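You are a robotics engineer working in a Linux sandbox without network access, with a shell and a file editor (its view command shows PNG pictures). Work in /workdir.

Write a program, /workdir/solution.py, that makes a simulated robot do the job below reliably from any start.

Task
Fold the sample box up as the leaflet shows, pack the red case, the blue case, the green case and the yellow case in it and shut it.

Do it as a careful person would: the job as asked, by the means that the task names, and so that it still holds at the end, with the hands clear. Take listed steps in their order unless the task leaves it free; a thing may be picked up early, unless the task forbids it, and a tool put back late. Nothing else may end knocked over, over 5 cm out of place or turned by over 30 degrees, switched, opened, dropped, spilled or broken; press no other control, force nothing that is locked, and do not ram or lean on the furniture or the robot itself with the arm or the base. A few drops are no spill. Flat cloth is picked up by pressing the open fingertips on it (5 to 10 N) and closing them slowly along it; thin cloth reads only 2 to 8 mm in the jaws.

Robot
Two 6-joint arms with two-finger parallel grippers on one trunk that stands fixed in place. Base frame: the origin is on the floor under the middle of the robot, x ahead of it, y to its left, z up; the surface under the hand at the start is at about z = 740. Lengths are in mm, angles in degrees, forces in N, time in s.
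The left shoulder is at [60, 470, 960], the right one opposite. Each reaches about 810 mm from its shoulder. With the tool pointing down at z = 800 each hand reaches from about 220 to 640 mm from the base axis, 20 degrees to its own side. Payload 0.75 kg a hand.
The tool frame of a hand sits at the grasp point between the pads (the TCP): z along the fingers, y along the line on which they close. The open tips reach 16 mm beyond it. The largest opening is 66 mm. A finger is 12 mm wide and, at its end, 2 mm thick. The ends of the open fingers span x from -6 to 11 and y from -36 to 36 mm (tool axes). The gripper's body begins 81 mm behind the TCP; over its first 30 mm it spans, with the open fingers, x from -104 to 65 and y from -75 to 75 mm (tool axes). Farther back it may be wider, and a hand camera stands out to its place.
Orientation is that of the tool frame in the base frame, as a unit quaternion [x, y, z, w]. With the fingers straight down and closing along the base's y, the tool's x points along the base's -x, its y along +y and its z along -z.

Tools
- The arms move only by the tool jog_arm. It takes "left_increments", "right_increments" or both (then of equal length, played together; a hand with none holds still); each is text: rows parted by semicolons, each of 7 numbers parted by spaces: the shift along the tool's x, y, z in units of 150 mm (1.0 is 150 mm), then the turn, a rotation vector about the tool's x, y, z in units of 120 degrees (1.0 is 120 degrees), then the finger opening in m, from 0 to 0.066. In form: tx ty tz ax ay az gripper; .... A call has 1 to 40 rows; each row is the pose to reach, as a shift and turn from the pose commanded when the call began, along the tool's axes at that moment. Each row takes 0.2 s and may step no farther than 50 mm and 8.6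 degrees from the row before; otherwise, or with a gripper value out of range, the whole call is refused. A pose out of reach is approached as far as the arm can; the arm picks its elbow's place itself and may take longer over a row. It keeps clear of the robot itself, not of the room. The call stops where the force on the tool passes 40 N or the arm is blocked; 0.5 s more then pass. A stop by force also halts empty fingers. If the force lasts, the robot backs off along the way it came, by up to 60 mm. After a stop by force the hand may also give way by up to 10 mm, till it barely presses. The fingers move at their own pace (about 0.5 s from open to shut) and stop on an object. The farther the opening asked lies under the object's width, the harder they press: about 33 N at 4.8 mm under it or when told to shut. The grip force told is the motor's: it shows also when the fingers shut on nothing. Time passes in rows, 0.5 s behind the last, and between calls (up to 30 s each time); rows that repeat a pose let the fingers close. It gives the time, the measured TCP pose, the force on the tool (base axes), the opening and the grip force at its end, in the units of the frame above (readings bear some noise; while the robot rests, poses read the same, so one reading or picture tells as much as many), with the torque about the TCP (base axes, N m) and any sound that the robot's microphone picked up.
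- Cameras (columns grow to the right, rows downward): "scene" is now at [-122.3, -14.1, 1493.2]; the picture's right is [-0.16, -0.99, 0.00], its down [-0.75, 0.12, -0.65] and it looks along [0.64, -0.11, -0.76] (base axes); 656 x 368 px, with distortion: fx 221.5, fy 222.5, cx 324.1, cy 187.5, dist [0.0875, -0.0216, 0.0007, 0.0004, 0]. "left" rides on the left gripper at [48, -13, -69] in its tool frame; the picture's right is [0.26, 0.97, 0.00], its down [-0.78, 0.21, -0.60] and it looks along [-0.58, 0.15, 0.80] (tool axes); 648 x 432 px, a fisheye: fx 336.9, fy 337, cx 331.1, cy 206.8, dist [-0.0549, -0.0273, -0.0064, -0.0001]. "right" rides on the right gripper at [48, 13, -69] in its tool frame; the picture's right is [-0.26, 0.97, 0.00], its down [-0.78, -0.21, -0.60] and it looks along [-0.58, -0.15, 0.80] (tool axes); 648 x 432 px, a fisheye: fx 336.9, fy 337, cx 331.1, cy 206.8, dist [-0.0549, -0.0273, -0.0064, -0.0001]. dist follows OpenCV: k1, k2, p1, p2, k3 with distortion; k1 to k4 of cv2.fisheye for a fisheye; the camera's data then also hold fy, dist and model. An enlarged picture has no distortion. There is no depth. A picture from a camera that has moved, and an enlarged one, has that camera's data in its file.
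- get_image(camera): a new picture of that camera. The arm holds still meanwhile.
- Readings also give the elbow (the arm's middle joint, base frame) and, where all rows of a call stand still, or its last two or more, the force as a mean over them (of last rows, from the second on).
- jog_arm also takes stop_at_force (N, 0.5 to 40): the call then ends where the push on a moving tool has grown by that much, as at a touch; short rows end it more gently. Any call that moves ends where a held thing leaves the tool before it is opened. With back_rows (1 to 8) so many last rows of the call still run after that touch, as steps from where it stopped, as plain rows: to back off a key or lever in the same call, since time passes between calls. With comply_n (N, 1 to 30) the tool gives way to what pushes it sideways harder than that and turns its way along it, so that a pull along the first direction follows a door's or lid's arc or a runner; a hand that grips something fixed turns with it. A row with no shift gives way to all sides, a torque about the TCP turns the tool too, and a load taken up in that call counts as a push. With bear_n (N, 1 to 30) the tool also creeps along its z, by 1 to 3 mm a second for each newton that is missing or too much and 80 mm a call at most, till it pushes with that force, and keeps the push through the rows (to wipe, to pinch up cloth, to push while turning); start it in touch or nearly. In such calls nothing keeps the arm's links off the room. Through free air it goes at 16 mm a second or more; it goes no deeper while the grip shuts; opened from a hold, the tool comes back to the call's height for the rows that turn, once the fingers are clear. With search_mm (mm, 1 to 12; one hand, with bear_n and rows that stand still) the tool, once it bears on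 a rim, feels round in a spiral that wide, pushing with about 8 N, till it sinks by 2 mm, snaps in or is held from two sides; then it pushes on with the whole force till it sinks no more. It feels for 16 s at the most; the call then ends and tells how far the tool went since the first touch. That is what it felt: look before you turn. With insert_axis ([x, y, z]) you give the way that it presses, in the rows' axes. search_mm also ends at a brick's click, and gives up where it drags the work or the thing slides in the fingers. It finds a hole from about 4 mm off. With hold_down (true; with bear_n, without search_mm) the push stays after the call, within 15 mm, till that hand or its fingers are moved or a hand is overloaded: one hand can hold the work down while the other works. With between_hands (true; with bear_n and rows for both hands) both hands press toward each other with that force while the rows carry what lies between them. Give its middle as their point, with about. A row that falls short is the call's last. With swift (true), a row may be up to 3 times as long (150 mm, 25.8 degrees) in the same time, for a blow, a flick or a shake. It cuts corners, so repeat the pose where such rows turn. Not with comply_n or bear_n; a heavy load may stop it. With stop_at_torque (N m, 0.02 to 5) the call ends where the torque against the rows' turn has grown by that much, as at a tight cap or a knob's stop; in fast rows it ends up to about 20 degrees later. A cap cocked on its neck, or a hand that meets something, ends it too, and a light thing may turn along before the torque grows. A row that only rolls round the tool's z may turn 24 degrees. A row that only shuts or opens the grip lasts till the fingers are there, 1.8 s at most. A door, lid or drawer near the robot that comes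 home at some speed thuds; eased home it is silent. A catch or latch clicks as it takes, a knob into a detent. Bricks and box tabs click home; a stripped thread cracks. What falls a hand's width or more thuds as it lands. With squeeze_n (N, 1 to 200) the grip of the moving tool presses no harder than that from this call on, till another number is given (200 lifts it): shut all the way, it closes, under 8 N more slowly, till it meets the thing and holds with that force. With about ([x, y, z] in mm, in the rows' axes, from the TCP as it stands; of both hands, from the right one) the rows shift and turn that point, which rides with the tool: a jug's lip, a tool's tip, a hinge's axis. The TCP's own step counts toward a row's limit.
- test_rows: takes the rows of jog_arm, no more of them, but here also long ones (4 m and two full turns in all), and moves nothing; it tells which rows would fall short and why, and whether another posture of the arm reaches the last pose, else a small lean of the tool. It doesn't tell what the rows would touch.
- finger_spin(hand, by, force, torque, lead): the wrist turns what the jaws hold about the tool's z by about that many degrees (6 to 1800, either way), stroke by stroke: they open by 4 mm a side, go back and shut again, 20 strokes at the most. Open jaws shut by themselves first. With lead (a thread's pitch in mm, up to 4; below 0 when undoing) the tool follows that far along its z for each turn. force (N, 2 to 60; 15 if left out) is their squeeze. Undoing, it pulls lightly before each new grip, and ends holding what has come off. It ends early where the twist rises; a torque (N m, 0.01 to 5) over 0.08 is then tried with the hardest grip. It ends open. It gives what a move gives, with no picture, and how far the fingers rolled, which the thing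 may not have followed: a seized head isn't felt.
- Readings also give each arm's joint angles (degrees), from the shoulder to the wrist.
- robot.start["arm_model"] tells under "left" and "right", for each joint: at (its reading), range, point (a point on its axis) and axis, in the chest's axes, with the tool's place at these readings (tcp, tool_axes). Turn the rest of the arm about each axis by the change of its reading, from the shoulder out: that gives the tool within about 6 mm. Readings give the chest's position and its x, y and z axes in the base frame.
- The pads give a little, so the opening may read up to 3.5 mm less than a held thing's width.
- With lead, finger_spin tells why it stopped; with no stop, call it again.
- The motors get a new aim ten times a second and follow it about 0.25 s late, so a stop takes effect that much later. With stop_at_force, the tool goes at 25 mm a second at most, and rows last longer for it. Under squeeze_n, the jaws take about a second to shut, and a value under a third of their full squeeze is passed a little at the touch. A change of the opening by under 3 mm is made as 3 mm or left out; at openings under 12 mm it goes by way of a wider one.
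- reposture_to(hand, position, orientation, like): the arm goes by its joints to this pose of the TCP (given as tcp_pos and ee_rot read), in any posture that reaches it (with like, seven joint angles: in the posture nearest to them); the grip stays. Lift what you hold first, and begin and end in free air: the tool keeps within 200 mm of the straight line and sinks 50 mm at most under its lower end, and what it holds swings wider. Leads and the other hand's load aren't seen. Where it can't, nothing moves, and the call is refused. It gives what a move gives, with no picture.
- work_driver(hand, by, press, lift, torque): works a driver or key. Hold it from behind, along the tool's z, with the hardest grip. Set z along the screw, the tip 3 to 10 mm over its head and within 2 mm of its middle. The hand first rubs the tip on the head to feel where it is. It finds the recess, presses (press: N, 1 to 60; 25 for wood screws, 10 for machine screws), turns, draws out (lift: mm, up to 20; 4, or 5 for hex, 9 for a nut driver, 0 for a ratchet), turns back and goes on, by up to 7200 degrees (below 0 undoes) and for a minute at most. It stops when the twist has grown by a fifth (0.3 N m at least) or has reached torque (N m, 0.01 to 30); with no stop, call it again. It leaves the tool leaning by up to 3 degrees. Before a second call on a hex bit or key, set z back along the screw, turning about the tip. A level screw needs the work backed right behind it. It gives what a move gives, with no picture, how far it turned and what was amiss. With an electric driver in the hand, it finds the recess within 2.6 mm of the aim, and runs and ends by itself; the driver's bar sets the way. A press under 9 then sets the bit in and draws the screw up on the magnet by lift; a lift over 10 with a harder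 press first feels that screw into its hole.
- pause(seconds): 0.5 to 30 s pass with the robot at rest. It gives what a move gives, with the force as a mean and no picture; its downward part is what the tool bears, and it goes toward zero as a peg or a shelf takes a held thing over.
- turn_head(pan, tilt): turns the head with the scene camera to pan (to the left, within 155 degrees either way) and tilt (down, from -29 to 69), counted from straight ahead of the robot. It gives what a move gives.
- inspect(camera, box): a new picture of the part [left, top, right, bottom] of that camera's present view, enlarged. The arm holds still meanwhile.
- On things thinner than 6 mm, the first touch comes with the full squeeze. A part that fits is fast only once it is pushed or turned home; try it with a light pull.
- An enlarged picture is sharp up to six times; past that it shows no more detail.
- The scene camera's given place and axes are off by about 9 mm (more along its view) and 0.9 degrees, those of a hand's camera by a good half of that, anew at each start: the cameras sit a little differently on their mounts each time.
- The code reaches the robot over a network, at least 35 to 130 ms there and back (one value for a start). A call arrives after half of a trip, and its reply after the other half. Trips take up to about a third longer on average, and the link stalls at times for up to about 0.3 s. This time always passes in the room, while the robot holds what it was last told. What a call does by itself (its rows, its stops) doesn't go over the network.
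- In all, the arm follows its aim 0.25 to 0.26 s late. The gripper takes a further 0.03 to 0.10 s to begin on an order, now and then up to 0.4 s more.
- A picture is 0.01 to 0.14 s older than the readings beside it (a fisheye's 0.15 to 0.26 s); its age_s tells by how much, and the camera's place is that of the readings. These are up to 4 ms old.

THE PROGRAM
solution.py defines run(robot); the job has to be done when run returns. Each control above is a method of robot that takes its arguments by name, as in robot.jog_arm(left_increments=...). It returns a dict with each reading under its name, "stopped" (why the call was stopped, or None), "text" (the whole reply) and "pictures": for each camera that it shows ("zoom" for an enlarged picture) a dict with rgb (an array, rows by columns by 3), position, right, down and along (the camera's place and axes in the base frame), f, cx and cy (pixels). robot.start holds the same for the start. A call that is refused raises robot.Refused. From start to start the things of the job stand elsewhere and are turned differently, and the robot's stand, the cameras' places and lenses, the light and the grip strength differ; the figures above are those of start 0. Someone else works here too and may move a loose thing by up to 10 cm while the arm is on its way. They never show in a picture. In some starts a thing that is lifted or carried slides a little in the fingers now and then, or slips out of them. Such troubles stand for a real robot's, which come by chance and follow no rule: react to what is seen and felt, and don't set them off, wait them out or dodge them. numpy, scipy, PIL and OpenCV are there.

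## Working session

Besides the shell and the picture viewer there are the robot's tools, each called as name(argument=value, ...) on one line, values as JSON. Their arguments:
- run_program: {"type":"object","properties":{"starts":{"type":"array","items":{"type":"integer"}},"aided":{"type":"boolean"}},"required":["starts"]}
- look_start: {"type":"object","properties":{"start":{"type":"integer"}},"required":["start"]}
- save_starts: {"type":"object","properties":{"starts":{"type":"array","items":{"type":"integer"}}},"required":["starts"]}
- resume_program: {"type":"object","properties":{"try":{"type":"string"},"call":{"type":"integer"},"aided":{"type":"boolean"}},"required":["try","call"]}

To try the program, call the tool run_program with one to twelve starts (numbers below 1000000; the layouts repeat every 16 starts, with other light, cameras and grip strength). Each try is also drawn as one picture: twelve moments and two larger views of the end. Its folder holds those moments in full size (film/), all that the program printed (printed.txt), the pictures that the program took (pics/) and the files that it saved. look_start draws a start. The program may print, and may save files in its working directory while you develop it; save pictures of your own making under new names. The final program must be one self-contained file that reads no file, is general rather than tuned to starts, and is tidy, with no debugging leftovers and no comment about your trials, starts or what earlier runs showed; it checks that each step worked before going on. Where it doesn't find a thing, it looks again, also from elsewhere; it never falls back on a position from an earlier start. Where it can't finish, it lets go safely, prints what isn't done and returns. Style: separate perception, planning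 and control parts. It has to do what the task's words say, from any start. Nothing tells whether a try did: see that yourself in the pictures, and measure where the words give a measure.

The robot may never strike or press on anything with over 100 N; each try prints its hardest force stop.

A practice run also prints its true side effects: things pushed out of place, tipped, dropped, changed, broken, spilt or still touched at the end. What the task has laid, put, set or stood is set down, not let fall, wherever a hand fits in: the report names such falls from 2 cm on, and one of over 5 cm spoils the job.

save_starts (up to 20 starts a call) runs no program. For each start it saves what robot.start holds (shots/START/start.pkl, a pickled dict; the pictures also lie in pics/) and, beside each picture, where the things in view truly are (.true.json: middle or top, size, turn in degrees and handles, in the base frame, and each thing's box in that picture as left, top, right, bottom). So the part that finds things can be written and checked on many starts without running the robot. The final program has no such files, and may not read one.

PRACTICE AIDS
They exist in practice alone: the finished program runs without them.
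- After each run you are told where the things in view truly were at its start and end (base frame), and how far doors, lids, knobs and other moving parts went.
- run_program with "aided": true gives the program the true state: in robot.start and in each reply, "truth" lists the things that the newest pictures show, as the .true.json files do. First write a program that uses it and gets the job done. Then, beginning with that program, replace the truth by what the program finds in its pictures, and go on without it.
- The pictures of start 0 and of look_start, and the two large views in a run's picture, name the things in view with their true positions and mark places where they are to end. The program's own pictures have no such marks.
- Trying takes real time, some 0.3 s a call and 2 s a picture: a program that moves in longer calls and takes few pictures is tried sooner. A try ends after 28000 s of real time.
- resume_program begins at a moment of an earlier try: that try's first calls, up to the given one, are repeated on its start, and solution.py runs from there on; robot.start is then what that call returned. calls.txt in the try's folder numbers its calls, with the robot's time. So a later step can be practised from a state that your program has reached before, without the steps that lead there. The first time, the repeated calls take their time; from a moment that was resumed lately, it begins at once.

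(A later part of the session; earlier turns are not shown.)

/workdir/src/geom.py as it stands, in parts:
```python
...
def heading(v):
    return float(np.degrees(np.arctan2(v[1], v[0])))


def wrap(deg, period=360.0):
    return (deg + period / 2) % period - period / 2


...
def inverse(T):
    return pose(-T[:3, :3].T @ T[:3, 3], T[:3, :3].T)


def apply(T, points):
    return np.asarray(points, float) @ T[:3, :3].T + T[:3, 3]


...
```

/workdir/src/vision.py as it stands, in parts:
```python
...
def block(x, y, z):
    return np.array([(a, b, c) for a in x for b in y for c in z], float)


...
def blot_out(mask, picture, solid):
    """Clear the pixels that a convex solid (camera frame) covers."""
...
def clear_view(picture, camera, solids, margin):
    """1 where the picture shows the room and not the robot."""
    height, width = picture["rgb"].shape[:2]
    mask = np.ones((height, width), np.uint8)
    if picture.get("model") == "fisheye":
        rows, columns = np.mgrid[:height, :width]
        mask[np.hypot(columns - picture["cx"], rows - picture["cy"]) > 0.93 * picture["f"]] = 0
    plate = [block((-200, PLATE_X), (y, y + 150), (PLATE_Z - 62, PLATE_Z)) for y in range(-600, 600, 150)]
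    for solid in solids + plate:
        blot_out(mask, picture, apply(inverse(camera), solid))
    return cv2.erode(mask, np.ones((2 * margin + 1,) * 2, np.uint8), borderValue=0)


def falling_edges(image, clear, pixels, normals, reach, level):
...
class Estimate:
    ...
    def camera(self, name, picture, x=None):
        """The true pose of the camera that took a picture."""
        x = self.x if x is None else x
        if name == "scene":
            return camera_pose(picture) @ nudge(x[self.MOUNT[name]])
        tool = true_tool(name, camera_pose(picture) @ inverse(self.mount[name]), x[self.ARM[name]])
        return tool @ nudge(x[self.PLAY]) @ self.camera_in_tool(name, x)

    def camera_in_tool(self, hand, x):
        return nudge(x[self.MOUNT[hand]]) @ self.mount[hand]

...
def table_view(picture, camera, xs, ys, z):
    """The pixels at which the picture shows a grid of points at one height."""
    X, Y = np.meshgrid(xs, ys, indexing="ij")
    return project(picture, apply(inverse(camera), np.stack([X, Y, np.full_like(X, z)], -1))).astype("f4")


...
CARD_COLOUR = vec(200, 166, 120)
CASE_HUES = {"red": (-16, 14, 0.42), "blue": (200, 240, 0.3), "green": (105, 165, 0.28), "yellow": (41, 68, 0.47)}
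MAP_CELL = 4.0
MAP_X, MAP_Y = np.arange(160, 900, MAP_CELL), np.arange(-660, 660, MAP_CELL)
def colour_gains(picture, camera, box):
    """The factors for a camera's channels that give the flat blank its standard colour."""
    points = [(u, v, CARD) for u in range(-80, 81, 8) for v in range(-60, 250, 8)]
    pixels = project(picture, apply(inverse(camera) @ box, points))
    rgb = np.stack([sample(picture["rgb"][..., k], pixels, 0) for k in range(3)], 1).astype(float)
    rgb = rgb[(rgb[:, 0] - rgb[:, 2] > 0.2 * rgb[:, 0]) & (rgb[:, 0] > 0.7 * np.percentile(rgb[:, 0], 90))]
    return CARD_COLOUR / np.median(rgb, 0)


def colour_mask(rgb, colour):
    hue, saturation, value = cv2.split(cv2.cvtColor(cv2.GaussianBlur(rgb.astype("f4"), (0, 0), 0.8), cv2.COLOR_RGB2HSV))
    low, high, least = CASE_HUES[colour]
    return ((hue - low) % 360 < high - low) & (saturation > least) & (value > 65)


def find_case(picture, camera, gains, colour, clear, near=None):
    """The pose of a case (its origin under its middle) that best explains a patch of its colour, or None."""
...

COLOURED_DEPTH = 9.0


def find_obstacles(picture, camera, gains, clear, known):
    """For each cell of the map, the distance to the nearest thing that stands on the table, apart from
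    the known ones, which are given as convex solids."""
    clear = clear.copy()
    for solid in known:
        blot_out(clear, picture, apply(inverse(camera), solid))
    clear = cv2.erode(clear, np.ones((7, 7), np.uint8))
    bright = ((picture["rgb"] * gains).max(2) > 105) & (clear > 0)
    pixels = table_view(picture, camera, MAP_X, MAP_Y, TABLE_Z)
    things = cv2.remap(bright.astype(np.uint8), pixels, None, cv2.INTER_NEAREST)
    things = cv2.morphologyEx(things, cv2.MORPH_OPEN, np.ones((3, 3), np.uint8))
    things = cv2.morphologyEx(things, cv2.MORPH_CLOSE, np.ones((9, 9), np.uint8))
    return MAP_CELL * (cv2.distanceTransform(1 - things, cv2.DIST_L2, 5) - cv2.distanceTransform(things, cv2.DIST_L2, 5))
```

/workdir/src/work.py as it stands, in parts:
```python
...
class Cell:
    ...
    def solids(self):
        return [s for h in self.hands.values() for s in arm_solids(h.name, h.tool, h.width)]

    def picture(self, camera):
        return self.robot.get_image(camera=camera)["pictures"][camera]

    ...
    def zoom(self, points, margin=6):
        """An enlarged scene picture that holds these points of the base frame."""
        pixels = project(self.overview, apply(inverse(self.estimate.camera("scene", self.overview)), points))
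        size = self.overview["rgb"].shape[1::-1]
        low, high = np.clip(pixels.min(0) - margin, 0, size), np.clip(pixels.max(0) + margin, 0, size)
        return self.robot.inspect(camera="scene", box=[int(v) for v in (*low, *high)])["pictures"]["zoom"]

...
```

run_program(starts=[0,1,2,5,9,12], aided=true)

```text
start 0: the program ran to its end; ended at 45 s after 34 calls; force stops 0; side effects: none; picture: runs/071_start0/film.png
truly, at the start (base frame, mm): sample box middle [300.0, 25.0, 741.0], turned 32.0 degrees; red case middle [375.0, -298.0, 749.0], turned -1.0 degrees; sample box inside top [299.0, 26.0, 743.0], turned 32.0 degrees; blue case middle [406.0, -189.0, 749.0], turned 119.0 degrees; green case middle [337.0, 344.0, 749.0], turned 80.0 degrees; yellow case middle [562.0, 287.0, 749.0], turned -151.0 degrees; sample box right back ear middle [344.0, 169.0, 741.0], turned to 0.0 degrees (shut 90.0, open 0.0); sample box right lid wing middle [283.0, 246.0, 741.0], turned to 0.0 degrees (shut 90.0, open 0.0); sample box right side middle [397.0, 86.0, 741.0], turned to 0.0 degrees (shut 90.0, open 0.0); sample box wall top middle [367.0, -81.0, 741.0], turned to -0.0 degrees (shut 90.0, open 0.0); sample box inner wall middle [381.0, -103.0, 741.0], turned to 0.0 degrees (shut 90.0, open 0.0); sample box back wall middle [247.0, 109.0, 741.0], turned to -0.0 degrees (shut 90.0, open 0.0); sample box front wall middle [353.0, -59.0, 741.0], turned to -0.0 degrees (shut 90.0, open 0.0); sample box lid middle [197.0, 188.0, 741.0], turned to -0.0 degrees (shut 90.0, open 0.0); sample box left front ear middle [258.0, -122.0, 741.0], turned to -0.0 degrees (shut 90.0, open 0.0); sample box lid flap middle [149.0, 264.0, 741.0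], turned to 0.0 degrees (shut 90.0, open 0.0)
truly, at the end (base frame, mm): sample box middle [300.0, 25.0, 741.0], turned 32.0 degrees; red case middle [375.0, -298.0, 749.0], turned -1.0 degrees; sample box inside top [299.0, 26.0, 743.0], turned 32.0 degrees; blue case middle [406.0, -189.0, 749.0], turned 119.0 degrees; green case middle [337.0, 344.0, 749.0], turned 80.0 degrees; yellow case middle [562.0, 287.0, 749.0], turned -151.0 degrees; sample box right lid wing middle [283.0, 246.0, 741.0], turned to 0.0 degrees (shut 90.0, open 0.0); sample box lid middle [197.0, 188.0, 741.0], turned to -0.0 degrees (shut 90.0, open 0.0); sample box right back ear middle [344.0, 169.0, 741.0], turned to 0.0 degrees (shut 90.0, open 0.0); sample box left front ear middle [258.0, -122.0, 741.0], turned to -0.0 degrees (shut 90.0, open 0.0); sample box back wall middle [247.0, 109.0, 741.0], turned to -0.0 degrees (shut 90.0, open 0.0); sample box inner wall middle [381.0, -103.0, 741.0], turned to 0.0 degrees (shut 90.0, open 0.0); sample box wall top middle [367.0, -81.0, 741.0], turned to -0.0 degrees (shut 90.0, open 0.0); notebook middle [666.0, 540.0, 774.0], turned -95.0 degrees; sample box right side middle [397.0, 86.0, 741.0], turned to 0.0 degrees (shut 90.0, open 0.0); sample box front wall middle [353.0, -59.0, 741.0], turned to -0.0 degrees (shut 90.0, open 0.0)
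truly, parts that move: sample box right back ear turns from 90 (shut) to 0 (open) degrees: 0 at the start, 0 to 0 on the way, 0 at the end; sample box right lid wing turns from 90 (shut) to 0 (open) degrees: 0 at the start, 0 to 0 on the way, 0 at the end; sample box right side turns from 90 (shut) to 0 (open) degrees: 0 at the start, 0 to 0 on the way, 0 at the end; sample box wall top turns from 90 (shut) to 0 (open) degrees: -0 at the start, -0 to -0 on the way, -0 at the end; sample box inner wall turns from 90 (shut) to 0 (open) degrees: 0 at the start, 0 to 0 on the way, 0 at the end; sample box back wall turns from 90 (shut) to 0 (open) degrees: -0 at the start, -0 to -0 on the way, -0 at the end; sample box front wall turns from 90 (shut) to 0 (open) degrees: -0 at the start, -0 to -0 on the way, -0 at the end; sample box lid turns from 90 (shut) to 0 (open) degrees: -0 at the start, -0 to -0 on the way, -0 at the end

start 1: the program ran to its end; ended at 46 s after 34 calls; force stops 0; side effects: none; picture: runs/071_start1/film.png
truly, at the start (base frame, mm): sample box middle [341.0, -53.0, 741.0], turned -37.0 degrees; red case middle [380.0, -303.0, 749.0], turned -148.0 degrees; sample box inside top [342.0, -51.0, 743.0], turned -37.0 degrees; blue case middle [480.0, -312.0, 749.0], turned 79.0 degrees; green case middle [369.0, 307.0, 749.0], turned 86.0 degrees; yellow case middle [473.0, 311.0, 749.0], turned 93.0 degrees; sample box right front ear middle [371.0, -203.0, 741.0], turned to -0.0 degrees (shut 90.0, open 0.0); sample box right side middle [432.0, -121.0, 741.0], turned to 0.0 degrees (shut 90.0, open 0.0); sample box front wall middle [281.0, -132.0, 741.0], turned to -0.0 degrees (shut 90.0, open 0.0); sample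 box wall top middle [266.0, -153.0, 741.0], turned to -0.0 degrees (shut 90.0, open 0.0); sample box inner wall middle [251.0, -173.0, 741.0], turned to 0.0 degrees (shut 90.0, open 0.0); sample box left back ear middle [309.0, 95.0, 741.0], turned to 0.0 degrees (shut 90.0, open 0.0); sample box right back ear middle [491.0, -42.0, 741.0], turned to 0.0 degrees (shut 90.0, open 0.0); sample box left side middle [249.0, 16.0, 741.0], turned to 0.0 degrees (shut 90.0, open 0.0); sample box left lid wing middle [375.0, 167.0, 741.0], turned to 0.0 degrees (shut 90.0, open 0.0); sample box back wall middle [400.0, 27.0, 741.0], turned to -0.0 degrees (shut 90.0, open 0.0)
truly, at the end (base frame, mm): sample box middle [341.0, -53.0, 741.0], turned -37.0 degrees; red case middle [380.0, -303.0, 749.0], turned -148.0 degrees; sample box inside top [342.0, -51.0, 743.0], turned -37.0 degrees; blue case middle [480.0, -312.0, 749.0], turned 79.0 degrees; green case middle [369.0, 307.0, 749.0], turned 86.0 degrees; yellow case middle [473.0, 311.0, 749.0], turned 93.0 degrees; sample box right front ear middle [371.0, -203.0, 741.0], turned to -0.0 degrees (shut 90.0, open 0.0); sample box inner wall middle [251.0, -173.0, 741.0], turned to 0.0 degrees (shut 90.0, open 0.0); sample box left lid wing middle [375.0, 167.0, 741.0], turned to 0.0 degrees (shut 90.0, open 0.0); sample box wall top middle [266.0, -153.0, 741.0], turned to -0.0 degrees (shut 90.0, open 0.0); sample box front wall middle [281.0, -132.0, 741.0], turned to -0.0 degrees (shut 90.0, open 0.0); sample box lid flap middle [510.0, 174.0, 741.0], turned to 0.0 degrees (shut 90.0, open 0.0); sample box left back ear middle [309.0, 95.0, 741.0], turned to 0.0 degrees (shut 90.0, open 0.0); sample box right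 side middle [432.0, -121.0, 741.0], turned to 0.0 degrees (shut 90.0, open 0.0); notebook middle [666.0, 540.0, 774.0], turned -95.0 degrees; sample box lid middle [457.0, 102.0, 741.0], turned to 0.0 degrees (shut 90.0, open 0.0)
truly, parts that move: sample box right front ear turns from 90 (shut) to 0 (open) degrees: -0 at the start, -0 to -0 on the way, -0 at the end; sample box right side turns from 90 (shut) to 0 (open) degrees: 0 at the start, 0 to 0 on the way, 0 at the end; sample box front wall turns from 90 (shut) to 0 (open) degrees: -0 at the start, -0 to -0 on the way, -0 at the end; sample box wall top turns from 90 (shut) to 0 (open) degrees: -0 at the start, -0 to -0 on the way, -0 at the end; sample box inner wall turns from 90 (shut) to 0 (open) degrees: 0 at the start, 0 to 0 on the way, 0 at the end; sample box left back ear turns from 90 (shut) to 0 (open) degrees: 0 at the start, 0 to 0 on the way, 0 at the end; sample box right back ear turns from 90 (shut) to 0 (open) degrees: 0 at the start, 0 to 0 on the way, 0 at the end; sample box left side turns from 90 (shut) to 0 (open) degrees: 0 at the start, 0 to 0 on the way, 0 at the end

start 2: the program ran to its end; ended at 48 s after 34 calls; force stops 0; side effects: none; picture: runs/071_start2/film.png
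truly, at the start (base frame, mm): sample box middle [483.0, -17.0, 741.0], turned 19.0 degrees; red case middle [450.0, -264.0, 749.0], turned 104.0 degrees; sample box inside top [483.0, -15.0, 743.0], turned 19.0 degrees; blue case middle [598.0, -248.0, 749.0], turned -10.0 degrees; green case middle [405.0, 351.0, 749.0], turned 118.0 degrees; yellow case middle [551.0, 347.0, 749.0], turned -27.0 degrees; sample box left side middle [375.0, -54.0, 741.0], turned to 0.0 degrees (shut 90.0, open 0.0); sample box left front ear middle [409.0, -150.0, 741.0], turned to -0.0 degrees (shut 90.0, open 0.0); sample box left lid wing middle [321.0, 134.0, 741.0], turned to 0.0 degrees (shut 90.0, open 0.0); sample box left back ear middle [343.0, 39.0, 741.0], turned to 0.0 degrees (shut 90.0, open 0.0); sample box front wall middle [516.0, -111.0, 741.0], turned to -0.0 degrees (shut 90.0, open 0.0); sample box wall top middle [524.0, -135.0, 741.0], turned to -0.0 degrees (shut 90.0, open 0.0); sample box lid middle [420.0, 166.0, 741.0], turned to 0.0 degrees (shut 90.0, open 0.0); sample box inner wall middle [533.0, -159.0, 741.0], turned to 0.0 degrees (shut 90.0, open 0.0); sample box lid flap middle [390.0, 250.0, 741.0], turned to 0.0 degrees (shut 90.0, open 0.0); sample box back wall middle [451.0, 77.0, 741.0], turned to -0.0 degrees (shut 90.0, open 0.0)
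truly, at the end (base frame, mm): sample box middle [483.0, -17.0, 741.0], turned 19.0 degrees; red case middle [450.0, -264.0, 749.0], turned 104.0 degrees; sample box inside top [483.0, -15.0, 743.0], turned 19.0 degrees; blue case middle [598.0, -248.0, 749.0], turned -10.0 degrees; green case middle [405.0, 351.0, 749.0], turned 118.0 degrees; yellow case middle [551.0, 347.0, 749.0], turned -27.0 degrees; sample box lid flap middle [390.0, 250.0, 741.0], turned to 0.0 degrees (shut 90.0, open 0.0); sample box lid middle [420.0, 166.0, 741.0], turned to 0.0 degrees (shut 90.0, open 0.0); sample box left lid wing middle [321.0, 134.0, 741.0], turned to 0.0 degrees (shut 90.0, open 0.0); sample box left front ear middle [409.0, -150.0, 741.0], turned to -0.0 degrees (shut 90.0, open 0.0); sample box right lid wing middle [517.0, 203.0, 741.0], turned to 0.0 degrees (shut 90.0, open 0.0); sample box inner wall middle [533.0, -159.0, 741.0], turned to 0.0 degrees (shut 90.0, open 0.0); sample box wall top middle [524.0, -135.0, 741.0], turned to -0.0 degrees (shut 90.0, open 0.0)
truly, parts that move: sample box left side turns from 90 (shut) to 0 (open) degrees: 0 at the start, 0 to 0 on the way, 0 at the end; sample box left front ear turns from 90 (shut) to 0 (open) degrees: -0 at the start, -0 to -0 on the way, -0 at the end; sample box left lid wing turns from 90 (shut) to 0 (open) degrees: 0 at the start, 0 to 0 on the way, 0 at the end; sample box left back ear turns from 90 (shut) to 0 (open) degrees: 0 at the start, 0 to 0 on the way, 0 at the end; sample box front wall turns from 90 (shut) to 0 (open) degrees: -0 at the start, -0 to -0 on the way, -0 at the end; sample box wall top turns from 90 (shut) to 0 (open) degrees: -0 at the start, -0 to -0 on the way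, -0 at the end; sample box lid turns from 90 (shut) to 0 (open) degrees: 0 at the start, 0 to 0 on the way, 0 at the end; sample box inner wall turns from 90 (shut) to 0 (open) degrees: 0 at the start, 0 to 0 on the way, 0 at the end

start 5: the program ran to its end; ended at 41 s after 32 calls; force stops 0; side effects: none; picture: runs/071_start5/film.png
truly, at the start (base frame, mm): sample box middle [351.0, -157.0, 741.0], turned 32.0 degrees; red case middle [304.0, -405.0, 749.0], turned 62.0 degrees; sample box inside top [350.0, -155.0, 743.0], turned 32.0 degrees; blue case middle [624.0, -335.0, 749.0], turned 89.0 degrees; green case middle [291.0, 227.0, 749.0], turned -54.0 degrees; yellow case middle [491.0, 348.0, 749.0], turned -16.0 degrees; sample box inner wall middle [431.0, -284.0, 741.0], turned to 0.0 degrees (shut 90.0, open 0.0); sample box wall top middle [417.0, -263.0, 741.0], turned to -0.0 degrees (shut 90.0, open 0.0); sample box front wall middle [404.0, -241.0, 741.0], turned to -0.0 degrees (shut 90.0, open 0.0); sample box left front ear middle [308.0, -303.0, 741.0], turned to -0.0 degrees (shut 90.0, open 0.0); sample box right front ear middle [502.0, -183.0, 741.0], turned to -0.0 degrees (shut 90.0, open 0.0); sample box right lid wing middle [336.0, 65.0, 741.0], turned to 0.0 degrees (shut 90.0, open 0.0); sample box lid middle [249.0, 7.0, 741.0], turned to -0.0 degrees (shut 90.0, open 0.0); sample box lid flap middle [202.0, 83.0, 741.0], turned to 0.0 degrees (shut 90.0, open 0.0); sample box right back ear middle [396.0, -13.0, 741.0], turned to 0.0 degrees (shut 90.0, open 0.0); sample box back wall middle [299.0, -72.0, 741.0], turned to -0.0 degrees (shut 90.0, open 0.0)
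truly, at the end (base frame, mm): sample box middle [351.0, -157.0, 741.0], turned 32.0 degrees; red case middle [304.0, -405.0, 749.0], turned 62.0 degrees; sample box inside top [350.0, -155.0, 743.0], turned 32.0 degrees; blue case middle [624.0, -335.0, 749.0], turned 89.0 degrees; green case middle [291.0, 227.0, 749.0], turned -54.0 degrees; yellow case middle [491.0, 348.0, 749.0], turned -16.0 degrees; sample box left front ear middle [308.0, -303.0, 741.0], turned to -0.0 degrees (shut 90.0, open 0.0); sample box inner wall middle [431.0, -284.0, 741.0], turned to 0.0 degrees (shut 90.0, open 0.0); sample box wall top middle [417.0, -263.0, 741.0], turned to -0.0 degrees (shut 90.0, open 0.0); sample box front wall middle [404.0, -241.0, 741.0], turned to -0.0 degrees (shut 90.0, open 0.0); sample box left side middle [254.0, -217.0, 741.0], turned to 0.0 degrees (shut 90.0, open 0.0); sample box left back ear middle [202.0, -133.0, 741.0], turned to 0.0 degrees (shut 90.0, open 0.0); sample box right front ear middle [502.0, -183.0, 741.0], turned to -0.0 degrees (shut 90.0, open 0.0); sample box lid flap middle [202.0, 83.0, 741.0], turned to 0.0 degrees (shut 90.0, open 0.0); sample box right lid wing middle [336.0, 65.0, 741.0], turned to 0.0 degrees (shut 90.0, open 0.0); sample box back wall middle [299.0, -72.0, 741.0], turned to -0.0 degrees (shut 90.0, open 0.0)
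truly, parts that move: sample box inner wall turns from 90 (shut) to 0 (open) degrees: 0 at the start, 0 to 0 on the way, 0 at the end; sample box wall top turns from 90 (shut) to 0 (open) degrees: -0 at the start, -0 to -0 on the way, -0 at the end; sample box front wall turns from 90 (shut) to 0 (open) degrees: -0 at the start, -0 to -0 on the way, -0 at the end; sample box left front ear turns from 90 (shut) to 0 (open) degrees: -0 at the start, -0 to -0 on the way, -0 at the end; sample box right front ear turns from 90 (shut) to 0 (open) degrees: -0 at the start, -0 to -0 on the way, -0 at the end; sample box right lid wing turns from 90 (shut) to 0 (open) degrees: 0 at the start, 0 to 0 on the way, 0 at the end; sample box lid turns from 90 (shut) to 0 (open) degrees: -0 at the start, -0 to -0 on the way, -0 at the end; sample box lid flap turns from 90 (shut) to 0 (open) degrees: 0 at the start, 0 to 0 on the way, 0 at the end

start 9: the program ran to its end; ended at 44 s after 32 calls; force stops 0; side effects: none; picture: runs/071_start9/film.png
truly, at the start (base frame, mm): sample box middle [451.0, 26.0, 741.0], turned 5.0 degrees; red case middle [479.0, -271.0, 749.0], turned -61.0 degrees; sample box inside top [451.0, 28.0, 743.0], turned 5.0 degrees; blue case middle [523.0, -348.0, 749.0], turned -63.0 degrees; green case middle [418.0, 445.0, 749.0], turned 20.0 degrees; yellow case middle [337.0, 381.0, 749.0], turned -50.0 degrees; sample box left back ear middle [330.0, 116.0, 741.0], turned to 0.0 degrees (shut 90.0, open 0.0); sample box left lid wing middle [332.0, 214.0, 741.0], turned to 0.0 degrees (shut 90.0, open 0.0); sample box back wall middle [443.0, 125.0, 741.0], turned to -0.0 degrees (shut 90.0, open 0.0); sample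 box left front ear middle [345.0, -84.0, 741.0], turned to -0.0 degrees (shut 90.0, open 0.0); sample box left side middle [337.0, 17.0, 741.0], turned to 0.0 degrees (shut 90.0, open 0.0); sample box lid middle [436.0, 219.0, 741.0], turned to 0.0 degrees (shut 90.0, open 0.0); sample box lid flap middle [429.0, 308.0, 741.0], turned to 0.0 degrees (shut 90.0, open 0.0); sample box front wall middle [459.0, -73.0, 741.0], turned to -0.0 degrees (shut 90.0, open 0.0); sample box wall top middle [461.0, -98.0, 741.0], turned to -0.0 degrees (shut 90.0, open 0.0); sample box inner wall middle [463.0, -124.0, 741.0], turned to 0.0 degrees (shut 90.0, open 0.0)
truly, at the end (base frame, mm): sample box middle [451.0, 26.0, 741.0], turned 5.0 degrees; red case middle [479.0, -271.0, 749.0], turned -61.0 degrees; sample box inside top [451.0, 28.0, 743.0], turned 5.0 degrees; blue case middle [523.0, -348.0, 749.0], turned -63.0 degrees; green case middle [418.0, 445.0, 749.0], turned 20.0 degrees; yellow case middle [337.0, 381.0, 749.0], turned -50.0 degrees; sample box lid flap middle [429.0, 308.0, 741.0], turned to 0.0 degrees (shut 90.0, open 0.0); sample box left lid wing middle [332.0, 214.0, 741.0], turned to 0.0 degrees (shut 90.0, open 0.0); sample box lid middle [436.0, 219.0, 741.0], turned to 0.0 degrees (shut 90.0, open 0.0); sample box right lid wing middle [539.0, 230.0, 741.0], turned to 0.0 degrees (shut 90.0, open 0.0); sample box left back ear middle [330.0, 116.0, 741.0], turned to 0.0 degrees (shut 90.0, open 0.0); sample box back wall middle [443.0, 125.0, 741.0], turned to -0.0 degrees (shut 90.0, open 0.0); sample box inner wall middle [463.0, -124.0, 741.0], turned to 0.0 degrees (shut 90.0, open 0.0); sample box left front ear middle [345.0, -84.0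, 741.0], turned to -0.0 degrees (shut 90.0, open 0.0); sample box wall top middle [461.0, -98.0, 741.0], turned to -0.0 degrees (shut 90.0, open 0.0)
truly, parts that move: sample box left back ear turns from 90 (shut) to 0 (open) degrees: 0 at the start, 0 to 0 on the way, 0 at the end; sample box left lid wing turns from 90 (shut) to 0 (open) degrees: 0 at the start, 0 to 0 on the way, 0 at the end; sample box back wall turns from 90 (shut) to 0 (open) degrees: -0 at the start, -0 to -0 on the way, -0 at the end; sample box left front ear turns from 90 (shut) to 0 (open) degrees: -0 at the start, -0 to -0 on the way, -0 at the end; sample box left side turns from 90 (shut) to 0 (open) degrees: 0 at the start, 0 to 0 on the way, 0 at the end; sample box lid turns from 90 (shut) to 0 (open) degrees: 0 at the start, 0 to 0 on the way, 0 at the end; sample box lid flap turns from 90 (shut) to 0 (open) degrees: 0 at the start, 0 to 0 on the way, 0 at the end; sample box front wall turns from 90 (shut) to 0 (open) degrees: -0 at the start, -0 to -0 on the way, -0 at the end

start 12: the program ran to its end; ended at 49 s after 34 calls; force stops 0; side effects: none; picture: runs/071_start12/film.png
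truly, at the start (base frame, mm): sample box middle [480.0, -7.0, 741.0], turned -5.0 degrees; red case middle [469.0, -319.0, 749.0], turned -1.0 degrees; sample box inside top [480.0, -6.0, 743.0], turned -5.0 degrees; blue case middle [645.0, -295.0, 749.0], turned 93.0 degrees; green case middle [312.0, 267.0, 749.0], turned 81.0 degrees; yellow case middle [314.0, 409.0, 749.0], turned -173.0 degrees; sample box left lid wing middle [394.0, 198.0, 741.0], turned to 0.0 degrees (shut 90.0, open 0.0); sample box lid middle [498.0, 185.0, 741.0], turned to 0.0 degrees (shut 90.0, open 0.0); sample box lid flap middle [506.0, 274.0, 741.0], turned to 0.0 degrees (shut 90.0, open 0.0); sample box left back ear middle [375.0, 102.0, 741.0], turned to 0.0 degrees (shut 90.0, open 0.0); sample box back wall middle [489.0, 91.0, 741.0], turned to -0.0 degrees (shut 90.0, open 0.0); sample box right lid wing middle [602.0, 178.0, 741.0], turned to 0.0 degrees (shut 90.0, open 0.0); sample box left side middle [366.0, 3.0, 741.0], turned to 0.0 degrees (shut 90.0, open 0.0); sample box right back ear middle [602.0, 80.0, 741.0], turned to 0.0 degrees (shut 90.0, open 0.0); sample box left front ear middle [356.0, -98.0, 741.0], turned to -0.0 degrees (shut 90.0, open 0.0); sample box right side middle [593.0, -18.0, 741.0], turned to 0.0 degrees (shut 90.0, open 0.0)
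truly, at the end (base frame, mm): sample box middle [480.0, -7.0, 741.0], turned -5.0 degrees; red case middle [469.0, -319.0, 749.0], turned -1.0 degrees; sample box inside top [480.0, -6.0, 743.0], turned -5.0 degrees; blue case middle [645.0, -295.0, 749.0], turned 93.0 degrees; green case middle [312.0, 267.0, 749.0], turned 81.0 degrees; yellow case middle [314.0, 409.0, 749.0], turned -173.0 degrees; sample box left lid wing middle [394.0, 198.0, 741.0], turned to 0.0 degrees (shut 90.0, open 0.0); sample box lid flap middle [506.0, 274.0, 741.0], turned to 0.0 degrees (shut 90.0, open 0.0); sample box lid middle [498.0, 185.0, 741.0], turned to 0.0 degrees (shut 90.0, open 0.0); sample box inner wall middle [465.0, -157.0, 741.0], turned to 0.0 degrees (shut 90.0, open 0.0); sample box left back ear middle [375.0, 102.0, 741.0], turned to 0.0 degrees (shut 90.0, open 0.0); sample box left front ear middle [356.0, -98.0, 741.0], turned to -0.0 degrees (shut 90.0, open 0.0); sample box wall top middle [468.0, -132.0, 741.0], turned to -0.0 degrees (shut 90.0, open 0.0); sample box front wall middle [470.0, -106.0, 741.0], turned to -0.0 degrees (shut 90.0, open 0.0)
truly, parts that move: sample box left lid wing turns from 90 (shut) to 0 (open) degrees: 0 at the start, 0 to 0 on the way, 0 at the end; sample box lid turns from 90 (shut) to 0 (open) degrees: 0 at the start, 0 to 0 on the way, 0 at the end; sample box lid flap turns from 90 (shut) to 0 (open) degrees: 0 at the start, 0 to 0 on the way, 0 at the end; sample box left back ear turns from 90 (shut) to 0 (open) degrees: 0 at the start, 0 to 0 on the way, 0 at the end; sample box back wall turns from 90 (shut) to 0 (open) degrees: -0 at the start, -0 to -0 on the way, -0 at the end; sample box right lid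 wing turns from 90 (shut) to 0 (open) degrees: 0 at the start, 0 to 0 on the way, 0 at the end; sample box left side turns from 90 (shut) to 0 (open) degrees: 0 at the start, 0 to 0 on the way, 0 at the end; sample box right back ear turns from 90 (shut) to 0 (open) degrees: 0 at the start, 0 to 0 on the way, 0 at the end
```

```bash
cd /workdir; cat > dev/r3.py <<'EOF'
import sys,pickle,glob,os; sys.path.insert(0,'/workdir/src')
from skills import *
np.set_printoptions(precision=1,suppress=True,linewidth=150)
ims=[]
for d in sorted(glob.glob('/workdir/runs/071_*')):
    c,n=pickle.load(open(d+'/cp_end.pkl','rb')); V=pickle.load(open(d+'/views.pkl','rb')); est=c.estimate
    b=V['truth']['sample box']; print(d[-8:],'box err',est.x[est.BOX]-(*b['centre'][:2],b['yaw']),'scene',est.x[est.MOUNT['scene']],{k:v.round(2).tolist() for k,v in c.gains.items()})
    pic=V['table']; cam=est.camera('scene',pic); clear=clear_view(pic,cam,c.solids(),2); cases={}
    out=[]
    for col,(t,z) in V['cases'].items():
        T,size=find_case(pic,cam,c.gains['scene'],col,clear)
        T2,size2=find_case(z,est.camera('scene',z),c.gains['scene'],col,np.ones(z['rgb'].shape[:2]),T[:2,3])
        cases[col]=T2
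        out.append('%s %s %.0f %s | %s %.0f %s'%(col[0],T[:2,3]-t['centre'][:2],wrap(heading(T[:,0])-t['yaw'],90),size,T2[:2,3]-t['centre'][:2],wrap(heading(T2[:,0])-t['yaw'],90),size2))
    print('   '+'\n   '.join(out[:3]))
    known=[apply(est.box,np.c_[PANELS[n][3],np.zeros(len(PANELS[n][3]))]) for n in PANELS]+[apply(T,block((-23,23),(-23,23),(0,20))) for T in cases.values()]
    D=find_obstacles(pic,cam,c.gains['scene'],clear,known)
    im=cv2.remap(pic['rgb'],table_view(pic,cam,MAP_X,MAP_Y,TABLE_Z),None,cv2.INTER_LINEAR); im[D<=0,1]=0
    ims.append(im[::-1,::-1])
cv2.imwrite('/workdir/m1.png',np.vstack([np.hstack(ims[i:i+3]) for i in range(0,6,3)])[...,::-1])
EOF
python dev/r3.py; cut -c1-110 runs/071_start0/out.txt | head -12
```

```text
1_start0 box err [ 3.9 -4.  -0.1] scene [-0.3 -0.3 25.6 -0.1 -1.   0.2] {'scene': [0.86, 0.86, 0.84], 'left': [0.85, 0.83, 0.79], 'right': [1.21, 1.24, 1.24]}
blank [328.  -8.  24.] 0.62 [(np.int64(261), 291), (np.int64(22), 308)]
fingers 63 0.07
left 1 (np.int64(10), 11) [ 0. -0.  0.  0.  0. -0.] [295.6  15.4  31.2]
left 2 (np.int64(0), 0) [0. 0. 0. 0. 0. 0.] [295.6  15.4  31.2]
left 3 (np.int64(0), 0) [0. 0. 0. 0. 0. 0.] [295.6  15.4  31.2]
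left 4 (np.int64(0), 1) [0. 0. 0. 0. 0. 0.] [295.6  15.4  31.2]
fingers 56 0.12
right 1 (np.int64(129), 138) [-0.   0.1  0.   0.   0.   0. ] [301.1  19.4  31.8]
right 2 (np.int64(165), 212) [ 0.   0.2  0.1 -0.  -0.1  0. ] [303.9  19.8  32. ]
right 3 (np.int64(134), 157) [-0.3  0.3  0.4  0.   0.  -0. ] [304.5  20.8  32. ]
right 4 (np.int64(102), 117) [-0.   0.7  0.  -0.1  0.   0. ] [303.9  21.   31.9]
[303.9  21.   31.9] {'name': 'sample box', 'centre': [300.0, 25.0, 741.0], 'size': [183.0, 153.0, 3.0], 'yaw':Traceback (most recent call last):
  File "/workdir/dev/r3.py", line 12, in <module>
    T2,size2=find_case(z,est.camera('scene',z),c.gains['scene'],col,np.ones(z['rgb'].shape[:2]),T[:2,3])
    ^^^^^^^^
TypeError: cannot unpack non-iterable NoneType object
```

View /workdir/m1.png

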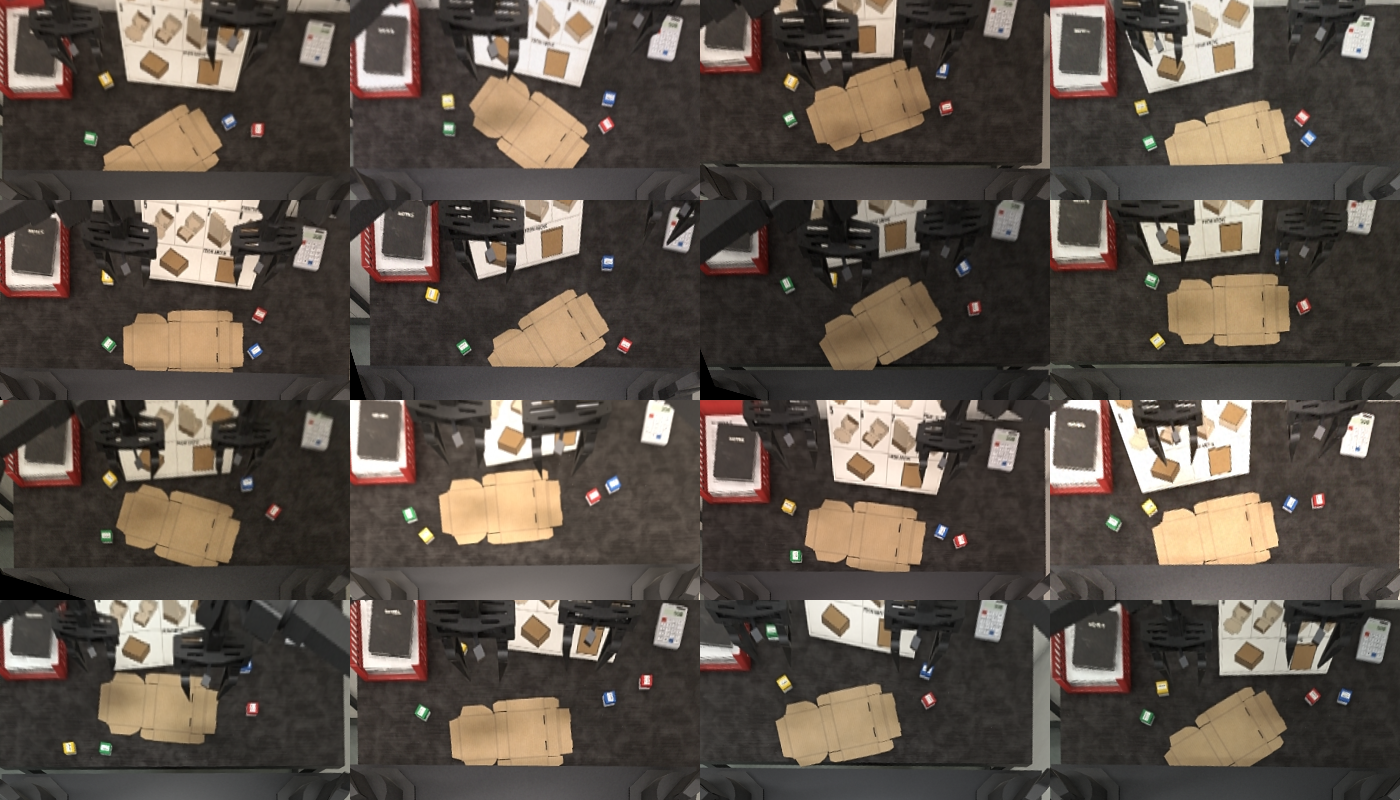

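```bash
cd /workdir; grep -h "^left\|^right\|skip" runs/071_start{1,2,5,9,12}/out.txt | sed 's/np.int64//; s/\[.*//' | tr '\n' ' '; ls runs/071_start0/pics | grep png | tr '\n' ' '; python - <<'EOF'
import cv2,glob,numpy as np
f=sorted(glob.glob('/workdir/runs/071_start0/pics/*left.png'))[1:6]+sorted(glob.glob('/workdir/runs/071_start0/pics/*zoom.png'))[-4:-1]
ims=[cv2.resize(cv2.imread(x),(360,240),interpolation=cv2.INTER_AREA) for x in f]
ims+=[ims[0]*0]*(8-len(ims))
cv2.imwrite('/workdir/m1.png',np.vstack([np.hstack(ims[:4]),np.hstack(ims[4:8])]))
EOF
```

```text
left 1 ((185), 215)  left 2 ((184), 211)  left 3 ((99), 106)  left 4 ((154), 174)  right 1 ((227), 249)  right 2 ((173), 187)  right 3 ((183), 208)  right 4 ((202), 208)  left 1 ((25), 44)  left 2 ((93), 112)  left 3 ((66), 73)  left 4 ((158), 201)  right 1 ((58), 64)  right 2 ((90), 112)  right 3 ((139), 154)  right 4 ((175), 203)  skip view 1 left 2 ((21), 33)  left 3 ((9), 15)  left 4 ((12), 22)  right 1 ((179), 182)  right 2 ((180), 200)  right 3 ((124), 144)  right 4 ((156), 167)  left 1 ((95), 103)  left 2 ((174), 254)  left 3 ((130), 170)  left 4 ((168), 222)  right 1 ((117), 131)  right 2 ((97), 126)  skip view 3 right 4 ((168), 200)  left 1 ((0), 11)  left 2 ((0), 0)  left 3 ((0), 0)  left 4 ((0), 4)  right 1 ((181), 196)  right 2 ((139), 172)  right 3 ((133), 140)  right 4 ((219), 266)  000_left.png 000_right.png 000_scene.png 004_scene.png 005_zoom.png 008_left.png 011_left.png 013_left.png 016_left.png 018_left.png 023_right.png 025_right.png 028_right.png 030_right.png 033_right.png 035_zoom.png 036_zoom.png 037_zoom.png 038_zoom.png 039_zoom.png 
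```

View /workdir/m1.png

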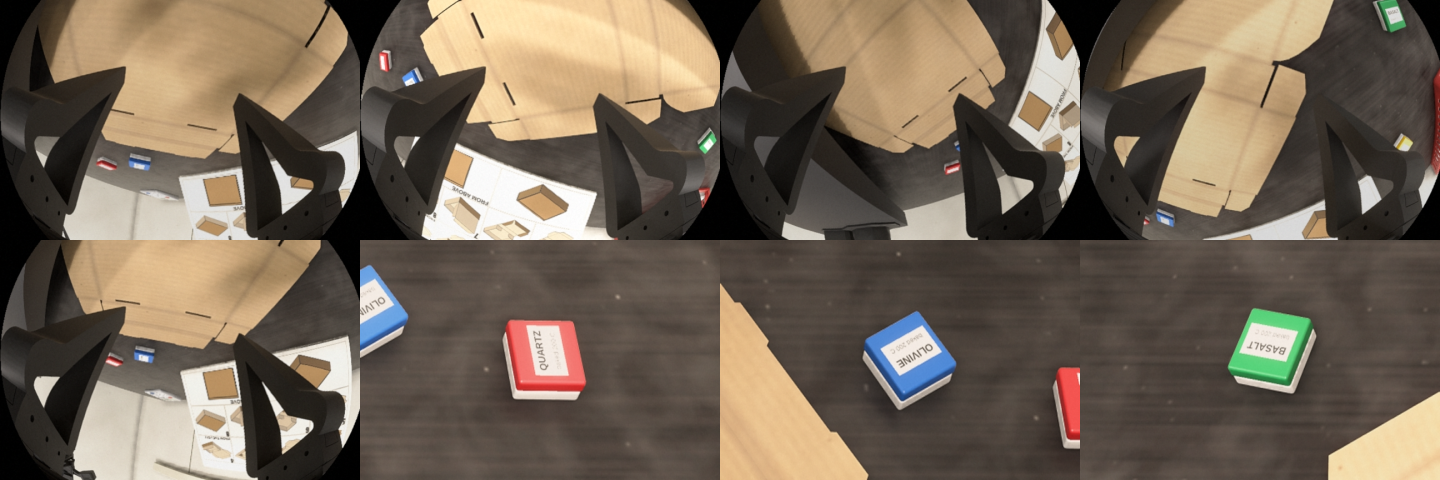

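```bash
cd /workdir; python - <<'EOF'
p='/workdir/src/vision.py'; s=open(p).read()
s=s.replace('''    for solid in solids + plate:
        blot_out(mask, picture, apply(inverse(camera), solid))
''','''    for solid in solids + plate:
        solid = apply(inverse(camera), solid)
        if np.linalg.norm(solid, axis=1).max() > 55:          # not the camera's own housing
            blot_out(mask, picture, solid)
''')
s=s.replace("COLOURED_DEPTH = 9.0\n\n\n","").replace("CASE_HUES = {","COLOURED_DEPTH = 7.0        # a case's coloured lid reaches this far down\nCASE_HUES = {")
open(p,'w').write(s)
EOF
cat > dev/r4.py <<'EOF'
import sys,pickle,glob,os,json; sys.path.insert(0,'/workdir/src')
from skills import *
np.set_printoptions(precision=1,suppress=True,linewidth=150)
d='/workdir/runs/071_start0'
c,n=pickle.load(open(d+'/cp_end.pkl','rb')); V=pickle.load(open(d+'/views.pkl','rb')); est=c.estimate
print(est.x[est.MOUNT['left']],est.camera_in_tool('left',est.x)[:3,3])
pic=V['table']; cam=est.camera('scene',pic); clear=clear_view(pic,cam,c.solids(),2)
for col,(t,z) in V['cases'].items():
    r=find_case(pic,cam,c.gains['scene'],col,clear); print(col,t['centre'],r and (r[0][:2,3],r[1]))
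m=np.zeros_like(pic['rgb'])
for k,col in enumerate(CASE_HUES): m[colour_mask(pic['rgb']*c.gains['scene'],col)]=[(255,0,0),(0,0,255),(0,255,0),(255,255,0)][k]
m[clear==0]//=2; m[clear==0]+=40
cv2.imwrite('/workdir/m1.png',np.hstack([pic['rgb'],m])[...,::-1])
EOF
python dev/r4.py
```

```text
[ 3.8 -0.1 -7.1 -0.1 -0.1  0.1] [ 51.1 -11.9 -76.3]
red [375.0, -298.0, 749.0] (array([ 377.8, -299.8]), array([46.7, 43.6]))
blue [406.0, -189.0, 749.0] (array([ 408.6, -191.9]), array([42.3, 40.3]))
green [337.0, 344.0, 749.0] (array([345.3, 340.6]), array([41.9, 42. ]))
yellow [562.0, 287.0, 749.0] (array([570.8, 281.9]), array([43. , 46.5]))
```

View /workdir/m1.png

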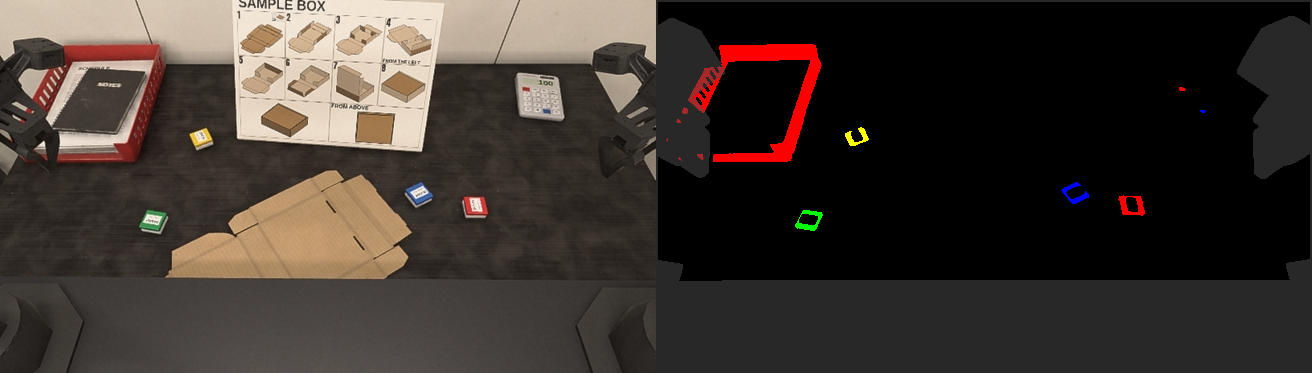

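```bash
cd /workdir; python - <<'EOF'
p='/workdir/src/vision.py'; s=open(p).read()
s=s.replace('''    return CARD_COLOUR / np.median(rgb, 0)
''','''    gains = CARD_COLOUR / np.median(rgb, 0)
    return gains / gains.mean()
''').replace('''"""The factors for a camera's channels that give the flat blank its standard colour."""''','''"""The factors for a camera's channels that give the flat blank its standard hue."""''')
s=s.replace("& (value > 65)","& (value > 55)")
s=s.replace('''    bright = ((picture["rgb"] * gains).max(2) > 105) & (clear > 0)
    pixels = table_view(picture, camera, MAP_X, MAP_Y, TABLE_Z)
    things = cv2.remap(bright.astype(np.uint8), pixels, None, cv2.INTER_NEAREST)
''','''    pixels = table_view(picture, camera, MAP_X, MAP_Y, TABLE_Z)
    light = cv2.remap(picture["rgb"].max(2) * clear, pixels, None, cv2.INTER_NEAREST)
    things = (light > 1.9 * np.percentile(light[light > 0], 35)).astype(np.uint8)
''').replace("def find_obstacles(picture, camera, gains, clear, known)","def find_obstacles(picture, camera, clear, known)")
open(p,'w').write(s)
p='/workdir/dev/r3.py'; s=open(p).read()
s=s.replace("find_obstacles(pic,cam,c.gains['scene'],clear","find_obstacles(pic,cam,clear").replace("        T2,size2=find_case(z,est.camera('scene',z),c.gains['scene'],col,np.ones(z['rgb'].shape[:2]),T[:2,3])\n","""        r=find_case(z,est.camera('scene',z),c.gains['scene'],col,np.ones(z['rgb'].shape[:2]),T[:2,3])
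        if r is None: print(col,'none',np.percentile(z['rgb'].reshape(-1,3),[50,99],axis=0)); r=T,size
        T2,size2=r
""").replace("'\\n   '.join(out[:3])","'\\n   '.join(out[1::2])").replace(",{k:v.round(2).tolist() for k,v in c.gains.items()}","")
open(p,'w').write(s)
EOF
python dev/r3.py
```

```text
1_start0 box err [ 3.9 -4.  -0.1] scene [-0.3 -0.3 25.6 -0.1 -1.   0.2]
yellow none [[ 80.  70.  62.]
 [245. 236. 228.]]
   b [ 2.9 -3.2] 0 [42.6 41.9] | [-0.1 -3. ] 0 [39.9 39.8]
   y [ 8.7 -5.1] -1 [43.4 46.3] | [ 8.7 -5.1] -1 [43.4 46.3]
1_start1 box err [-4.1  1.9  0.4] scene [ 0.   2.1  7.6 -0.4 -0.9  0. ]
yellow none [[ 97.  85.  81.]
 [250. 246. 246.]]
   b [0.3 3.8] 0 [43.7 44.2] | [-2.9  3.5] 0 [40.5 40.4]
   y [-4.3  1.4] -1 [45.8 45.7] | [-4.3  1.4] -1 [45.8 45.7]
_start12 box err [-0.7  5.1 -0.2] scene [ 1.4  1.3  2.4  0.8  0.3 -0.1]
   b [3.4 7.8] 0 [44.  43.8] | [-0.2  8.1] 0 [40.6 40.1]
   y [0.3 4. ] 1 [46.4 45.5] | [-2.8  1.1] 1 [39.  39.8]
1_start2 box err [2.2 3.1 0.1] scene [ 3.1  5.4  0.2  0.  -1.3  0. ]
   b [2.3 4.1] 1 [45.7 44.1] | [-0.8  3.9] 0 [40.6 40.4]
   y [6.3 3.4] 1 [46.2 46. ] | [1.6 1. ] 0 [40.3 40.1]
1_start5 box err [-0.8  8.2 -0.2] scene [ 7.9  0.2 -1.5 -0.4  0.  -0.3]
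   b [-2.4  8.5] 1 [43.8 42.9] | [-4.9  8.7] 0 [40.  40.4]
   y [ 4.3 10.2] 2 [46.  45.6] | [1.7 7.9] 0 [41.2 40.8]
1_start9 box err [-4.3  4.5 -0.6] scene [ 0.6  7.7  1.9 -0.7 -0.1  0.8]
   b [-3.3  6.5] -2 [44.8 43. ] | [-6.7  7.6] -1 [40.1 40. ]
   y [-0.1  4.3] 1 [45.8 49.2] | [-3.3  1.5] 0 [40.8 41.5]
```

View /workdir/m1.png

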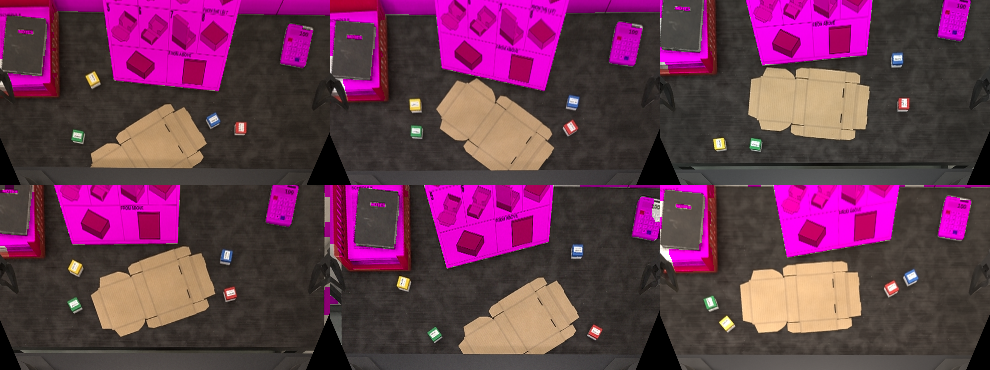

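```bash
cd /workdir; cat > dev/r4.py <<'EOF'
import sys,pickle,glob,os,json; sys.path.insert(0,'/workdir/src')
from skills import *
np.set_printoptions(precision=2,suppress=True,linewidth=150)
for d in sorted(glob.glob('/workdir/runs/071_*')):
    c,n=pickle.load(open(d+'/cp_end.pkl','rb')); V=pickle.load(open(d+'/views.pkl','rb')); est=c.estimate
    t,z=V['cases']['yellow']; rgb=z['rgb'].reshape(-1,3).astype('f4'); g=c.gains['scene']/c.gains['scene'].mean()
    k=np.argsort(-(rgb[:,1]-rgb[:,2]))[:1500]; m=np.median(rgb[k],0)
    card=[]
    for f in sorted(glob.glob(d+'/pics/*.png'))[3:]:
        im=cv2.imread(f)[...,::-1].reshape(-1,3).astype('f4'); im=im[(im[:,0]-im[:,2]>45)&(im[:,0]>150)]
        if len(im)>20000: card.append(np.median(im[im[:,0]>=np.percentile(im[:,0],90)],0))
    cm=max(card,key=lambda v:v[1])
    hsv=lambda v:cv2.cvtColor(np.float32([[v]]),cv2.COLOR_RGB2HSV)[0,0]
    print(d[-7:],g,m,hsv(m*g),'brightest card',cm,hsv(cm))
EOF
python dev/r4.py
```

```text
_start0 [1.01 1.01 0.99] [223. 172.  21.] [ 44.73   0.91 224.91] brightest card [255. 228. 178.] [ 38.96   0.3  255.  ]
_start1 [1.02 1.03 0.96] [242.5 202.   54.5] [ 47.88   0.79 246.32] brightest card [250. 225. 183.] [ 37.61   0.27 250.  ]
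start12 [1.03 1.   0.96] [210. 172.  35.] [ 45.4    0.84 217.15] brightest card [252. 211. 161.] [ 32.97   0.36 252.  ]
_start2 [0.97 1.01 1.02] [222. 171.  28.] [ 46.27   0.87 215.9 ] brightest card [215. 183. 150.] [ 30.46   0.3  215.  ]
_start5 [1.01 1.03 0.97] [245. 202.  52.] [ 47.91   0.8  246.87] brightest card [255. 246. 120.] [ 56.     0.53 255.  ]
_start9 [0.98 1.02 1.  ] [253. 219.  53.] [ 51.87   0.79 249.15] brightest card [255. 220. 161.] [ 37.66   0.37 255.  ]
```

```bash
cd /workdir; cat > dev/r4.py <<'EOF'
import sys,pickle,glob,os,json; sys.path.insert(0,'/workdir/src')
from skills import *
np.set_printoptions(precision=2,suppress=True,linewidth=150)
ims=[]
for d in sorted(glob.glob('/workdir/runs/071_*'))[:2]:
    c,n=pickle.load(open(d+'/cp_end.pkl','rb')); V=pickle.load(open(d+'/views.pkl','rb')); est=c.estimate
    t,z=V['cases']['yellow']; m=colour_mask(z['rgb']*c.gains['scene'],'yellow')
    im=z['rgb'].copy(); im2=im.copy(); im2[m]=(255,0,255); ims.append(np.hstack([im,im2])[::2,::2])
cv2.imwrite('/workdir/m1.png',np.hstack(ims)[...,::-1])
EOF
python dev/r4.py
```

```text
(no output)
```

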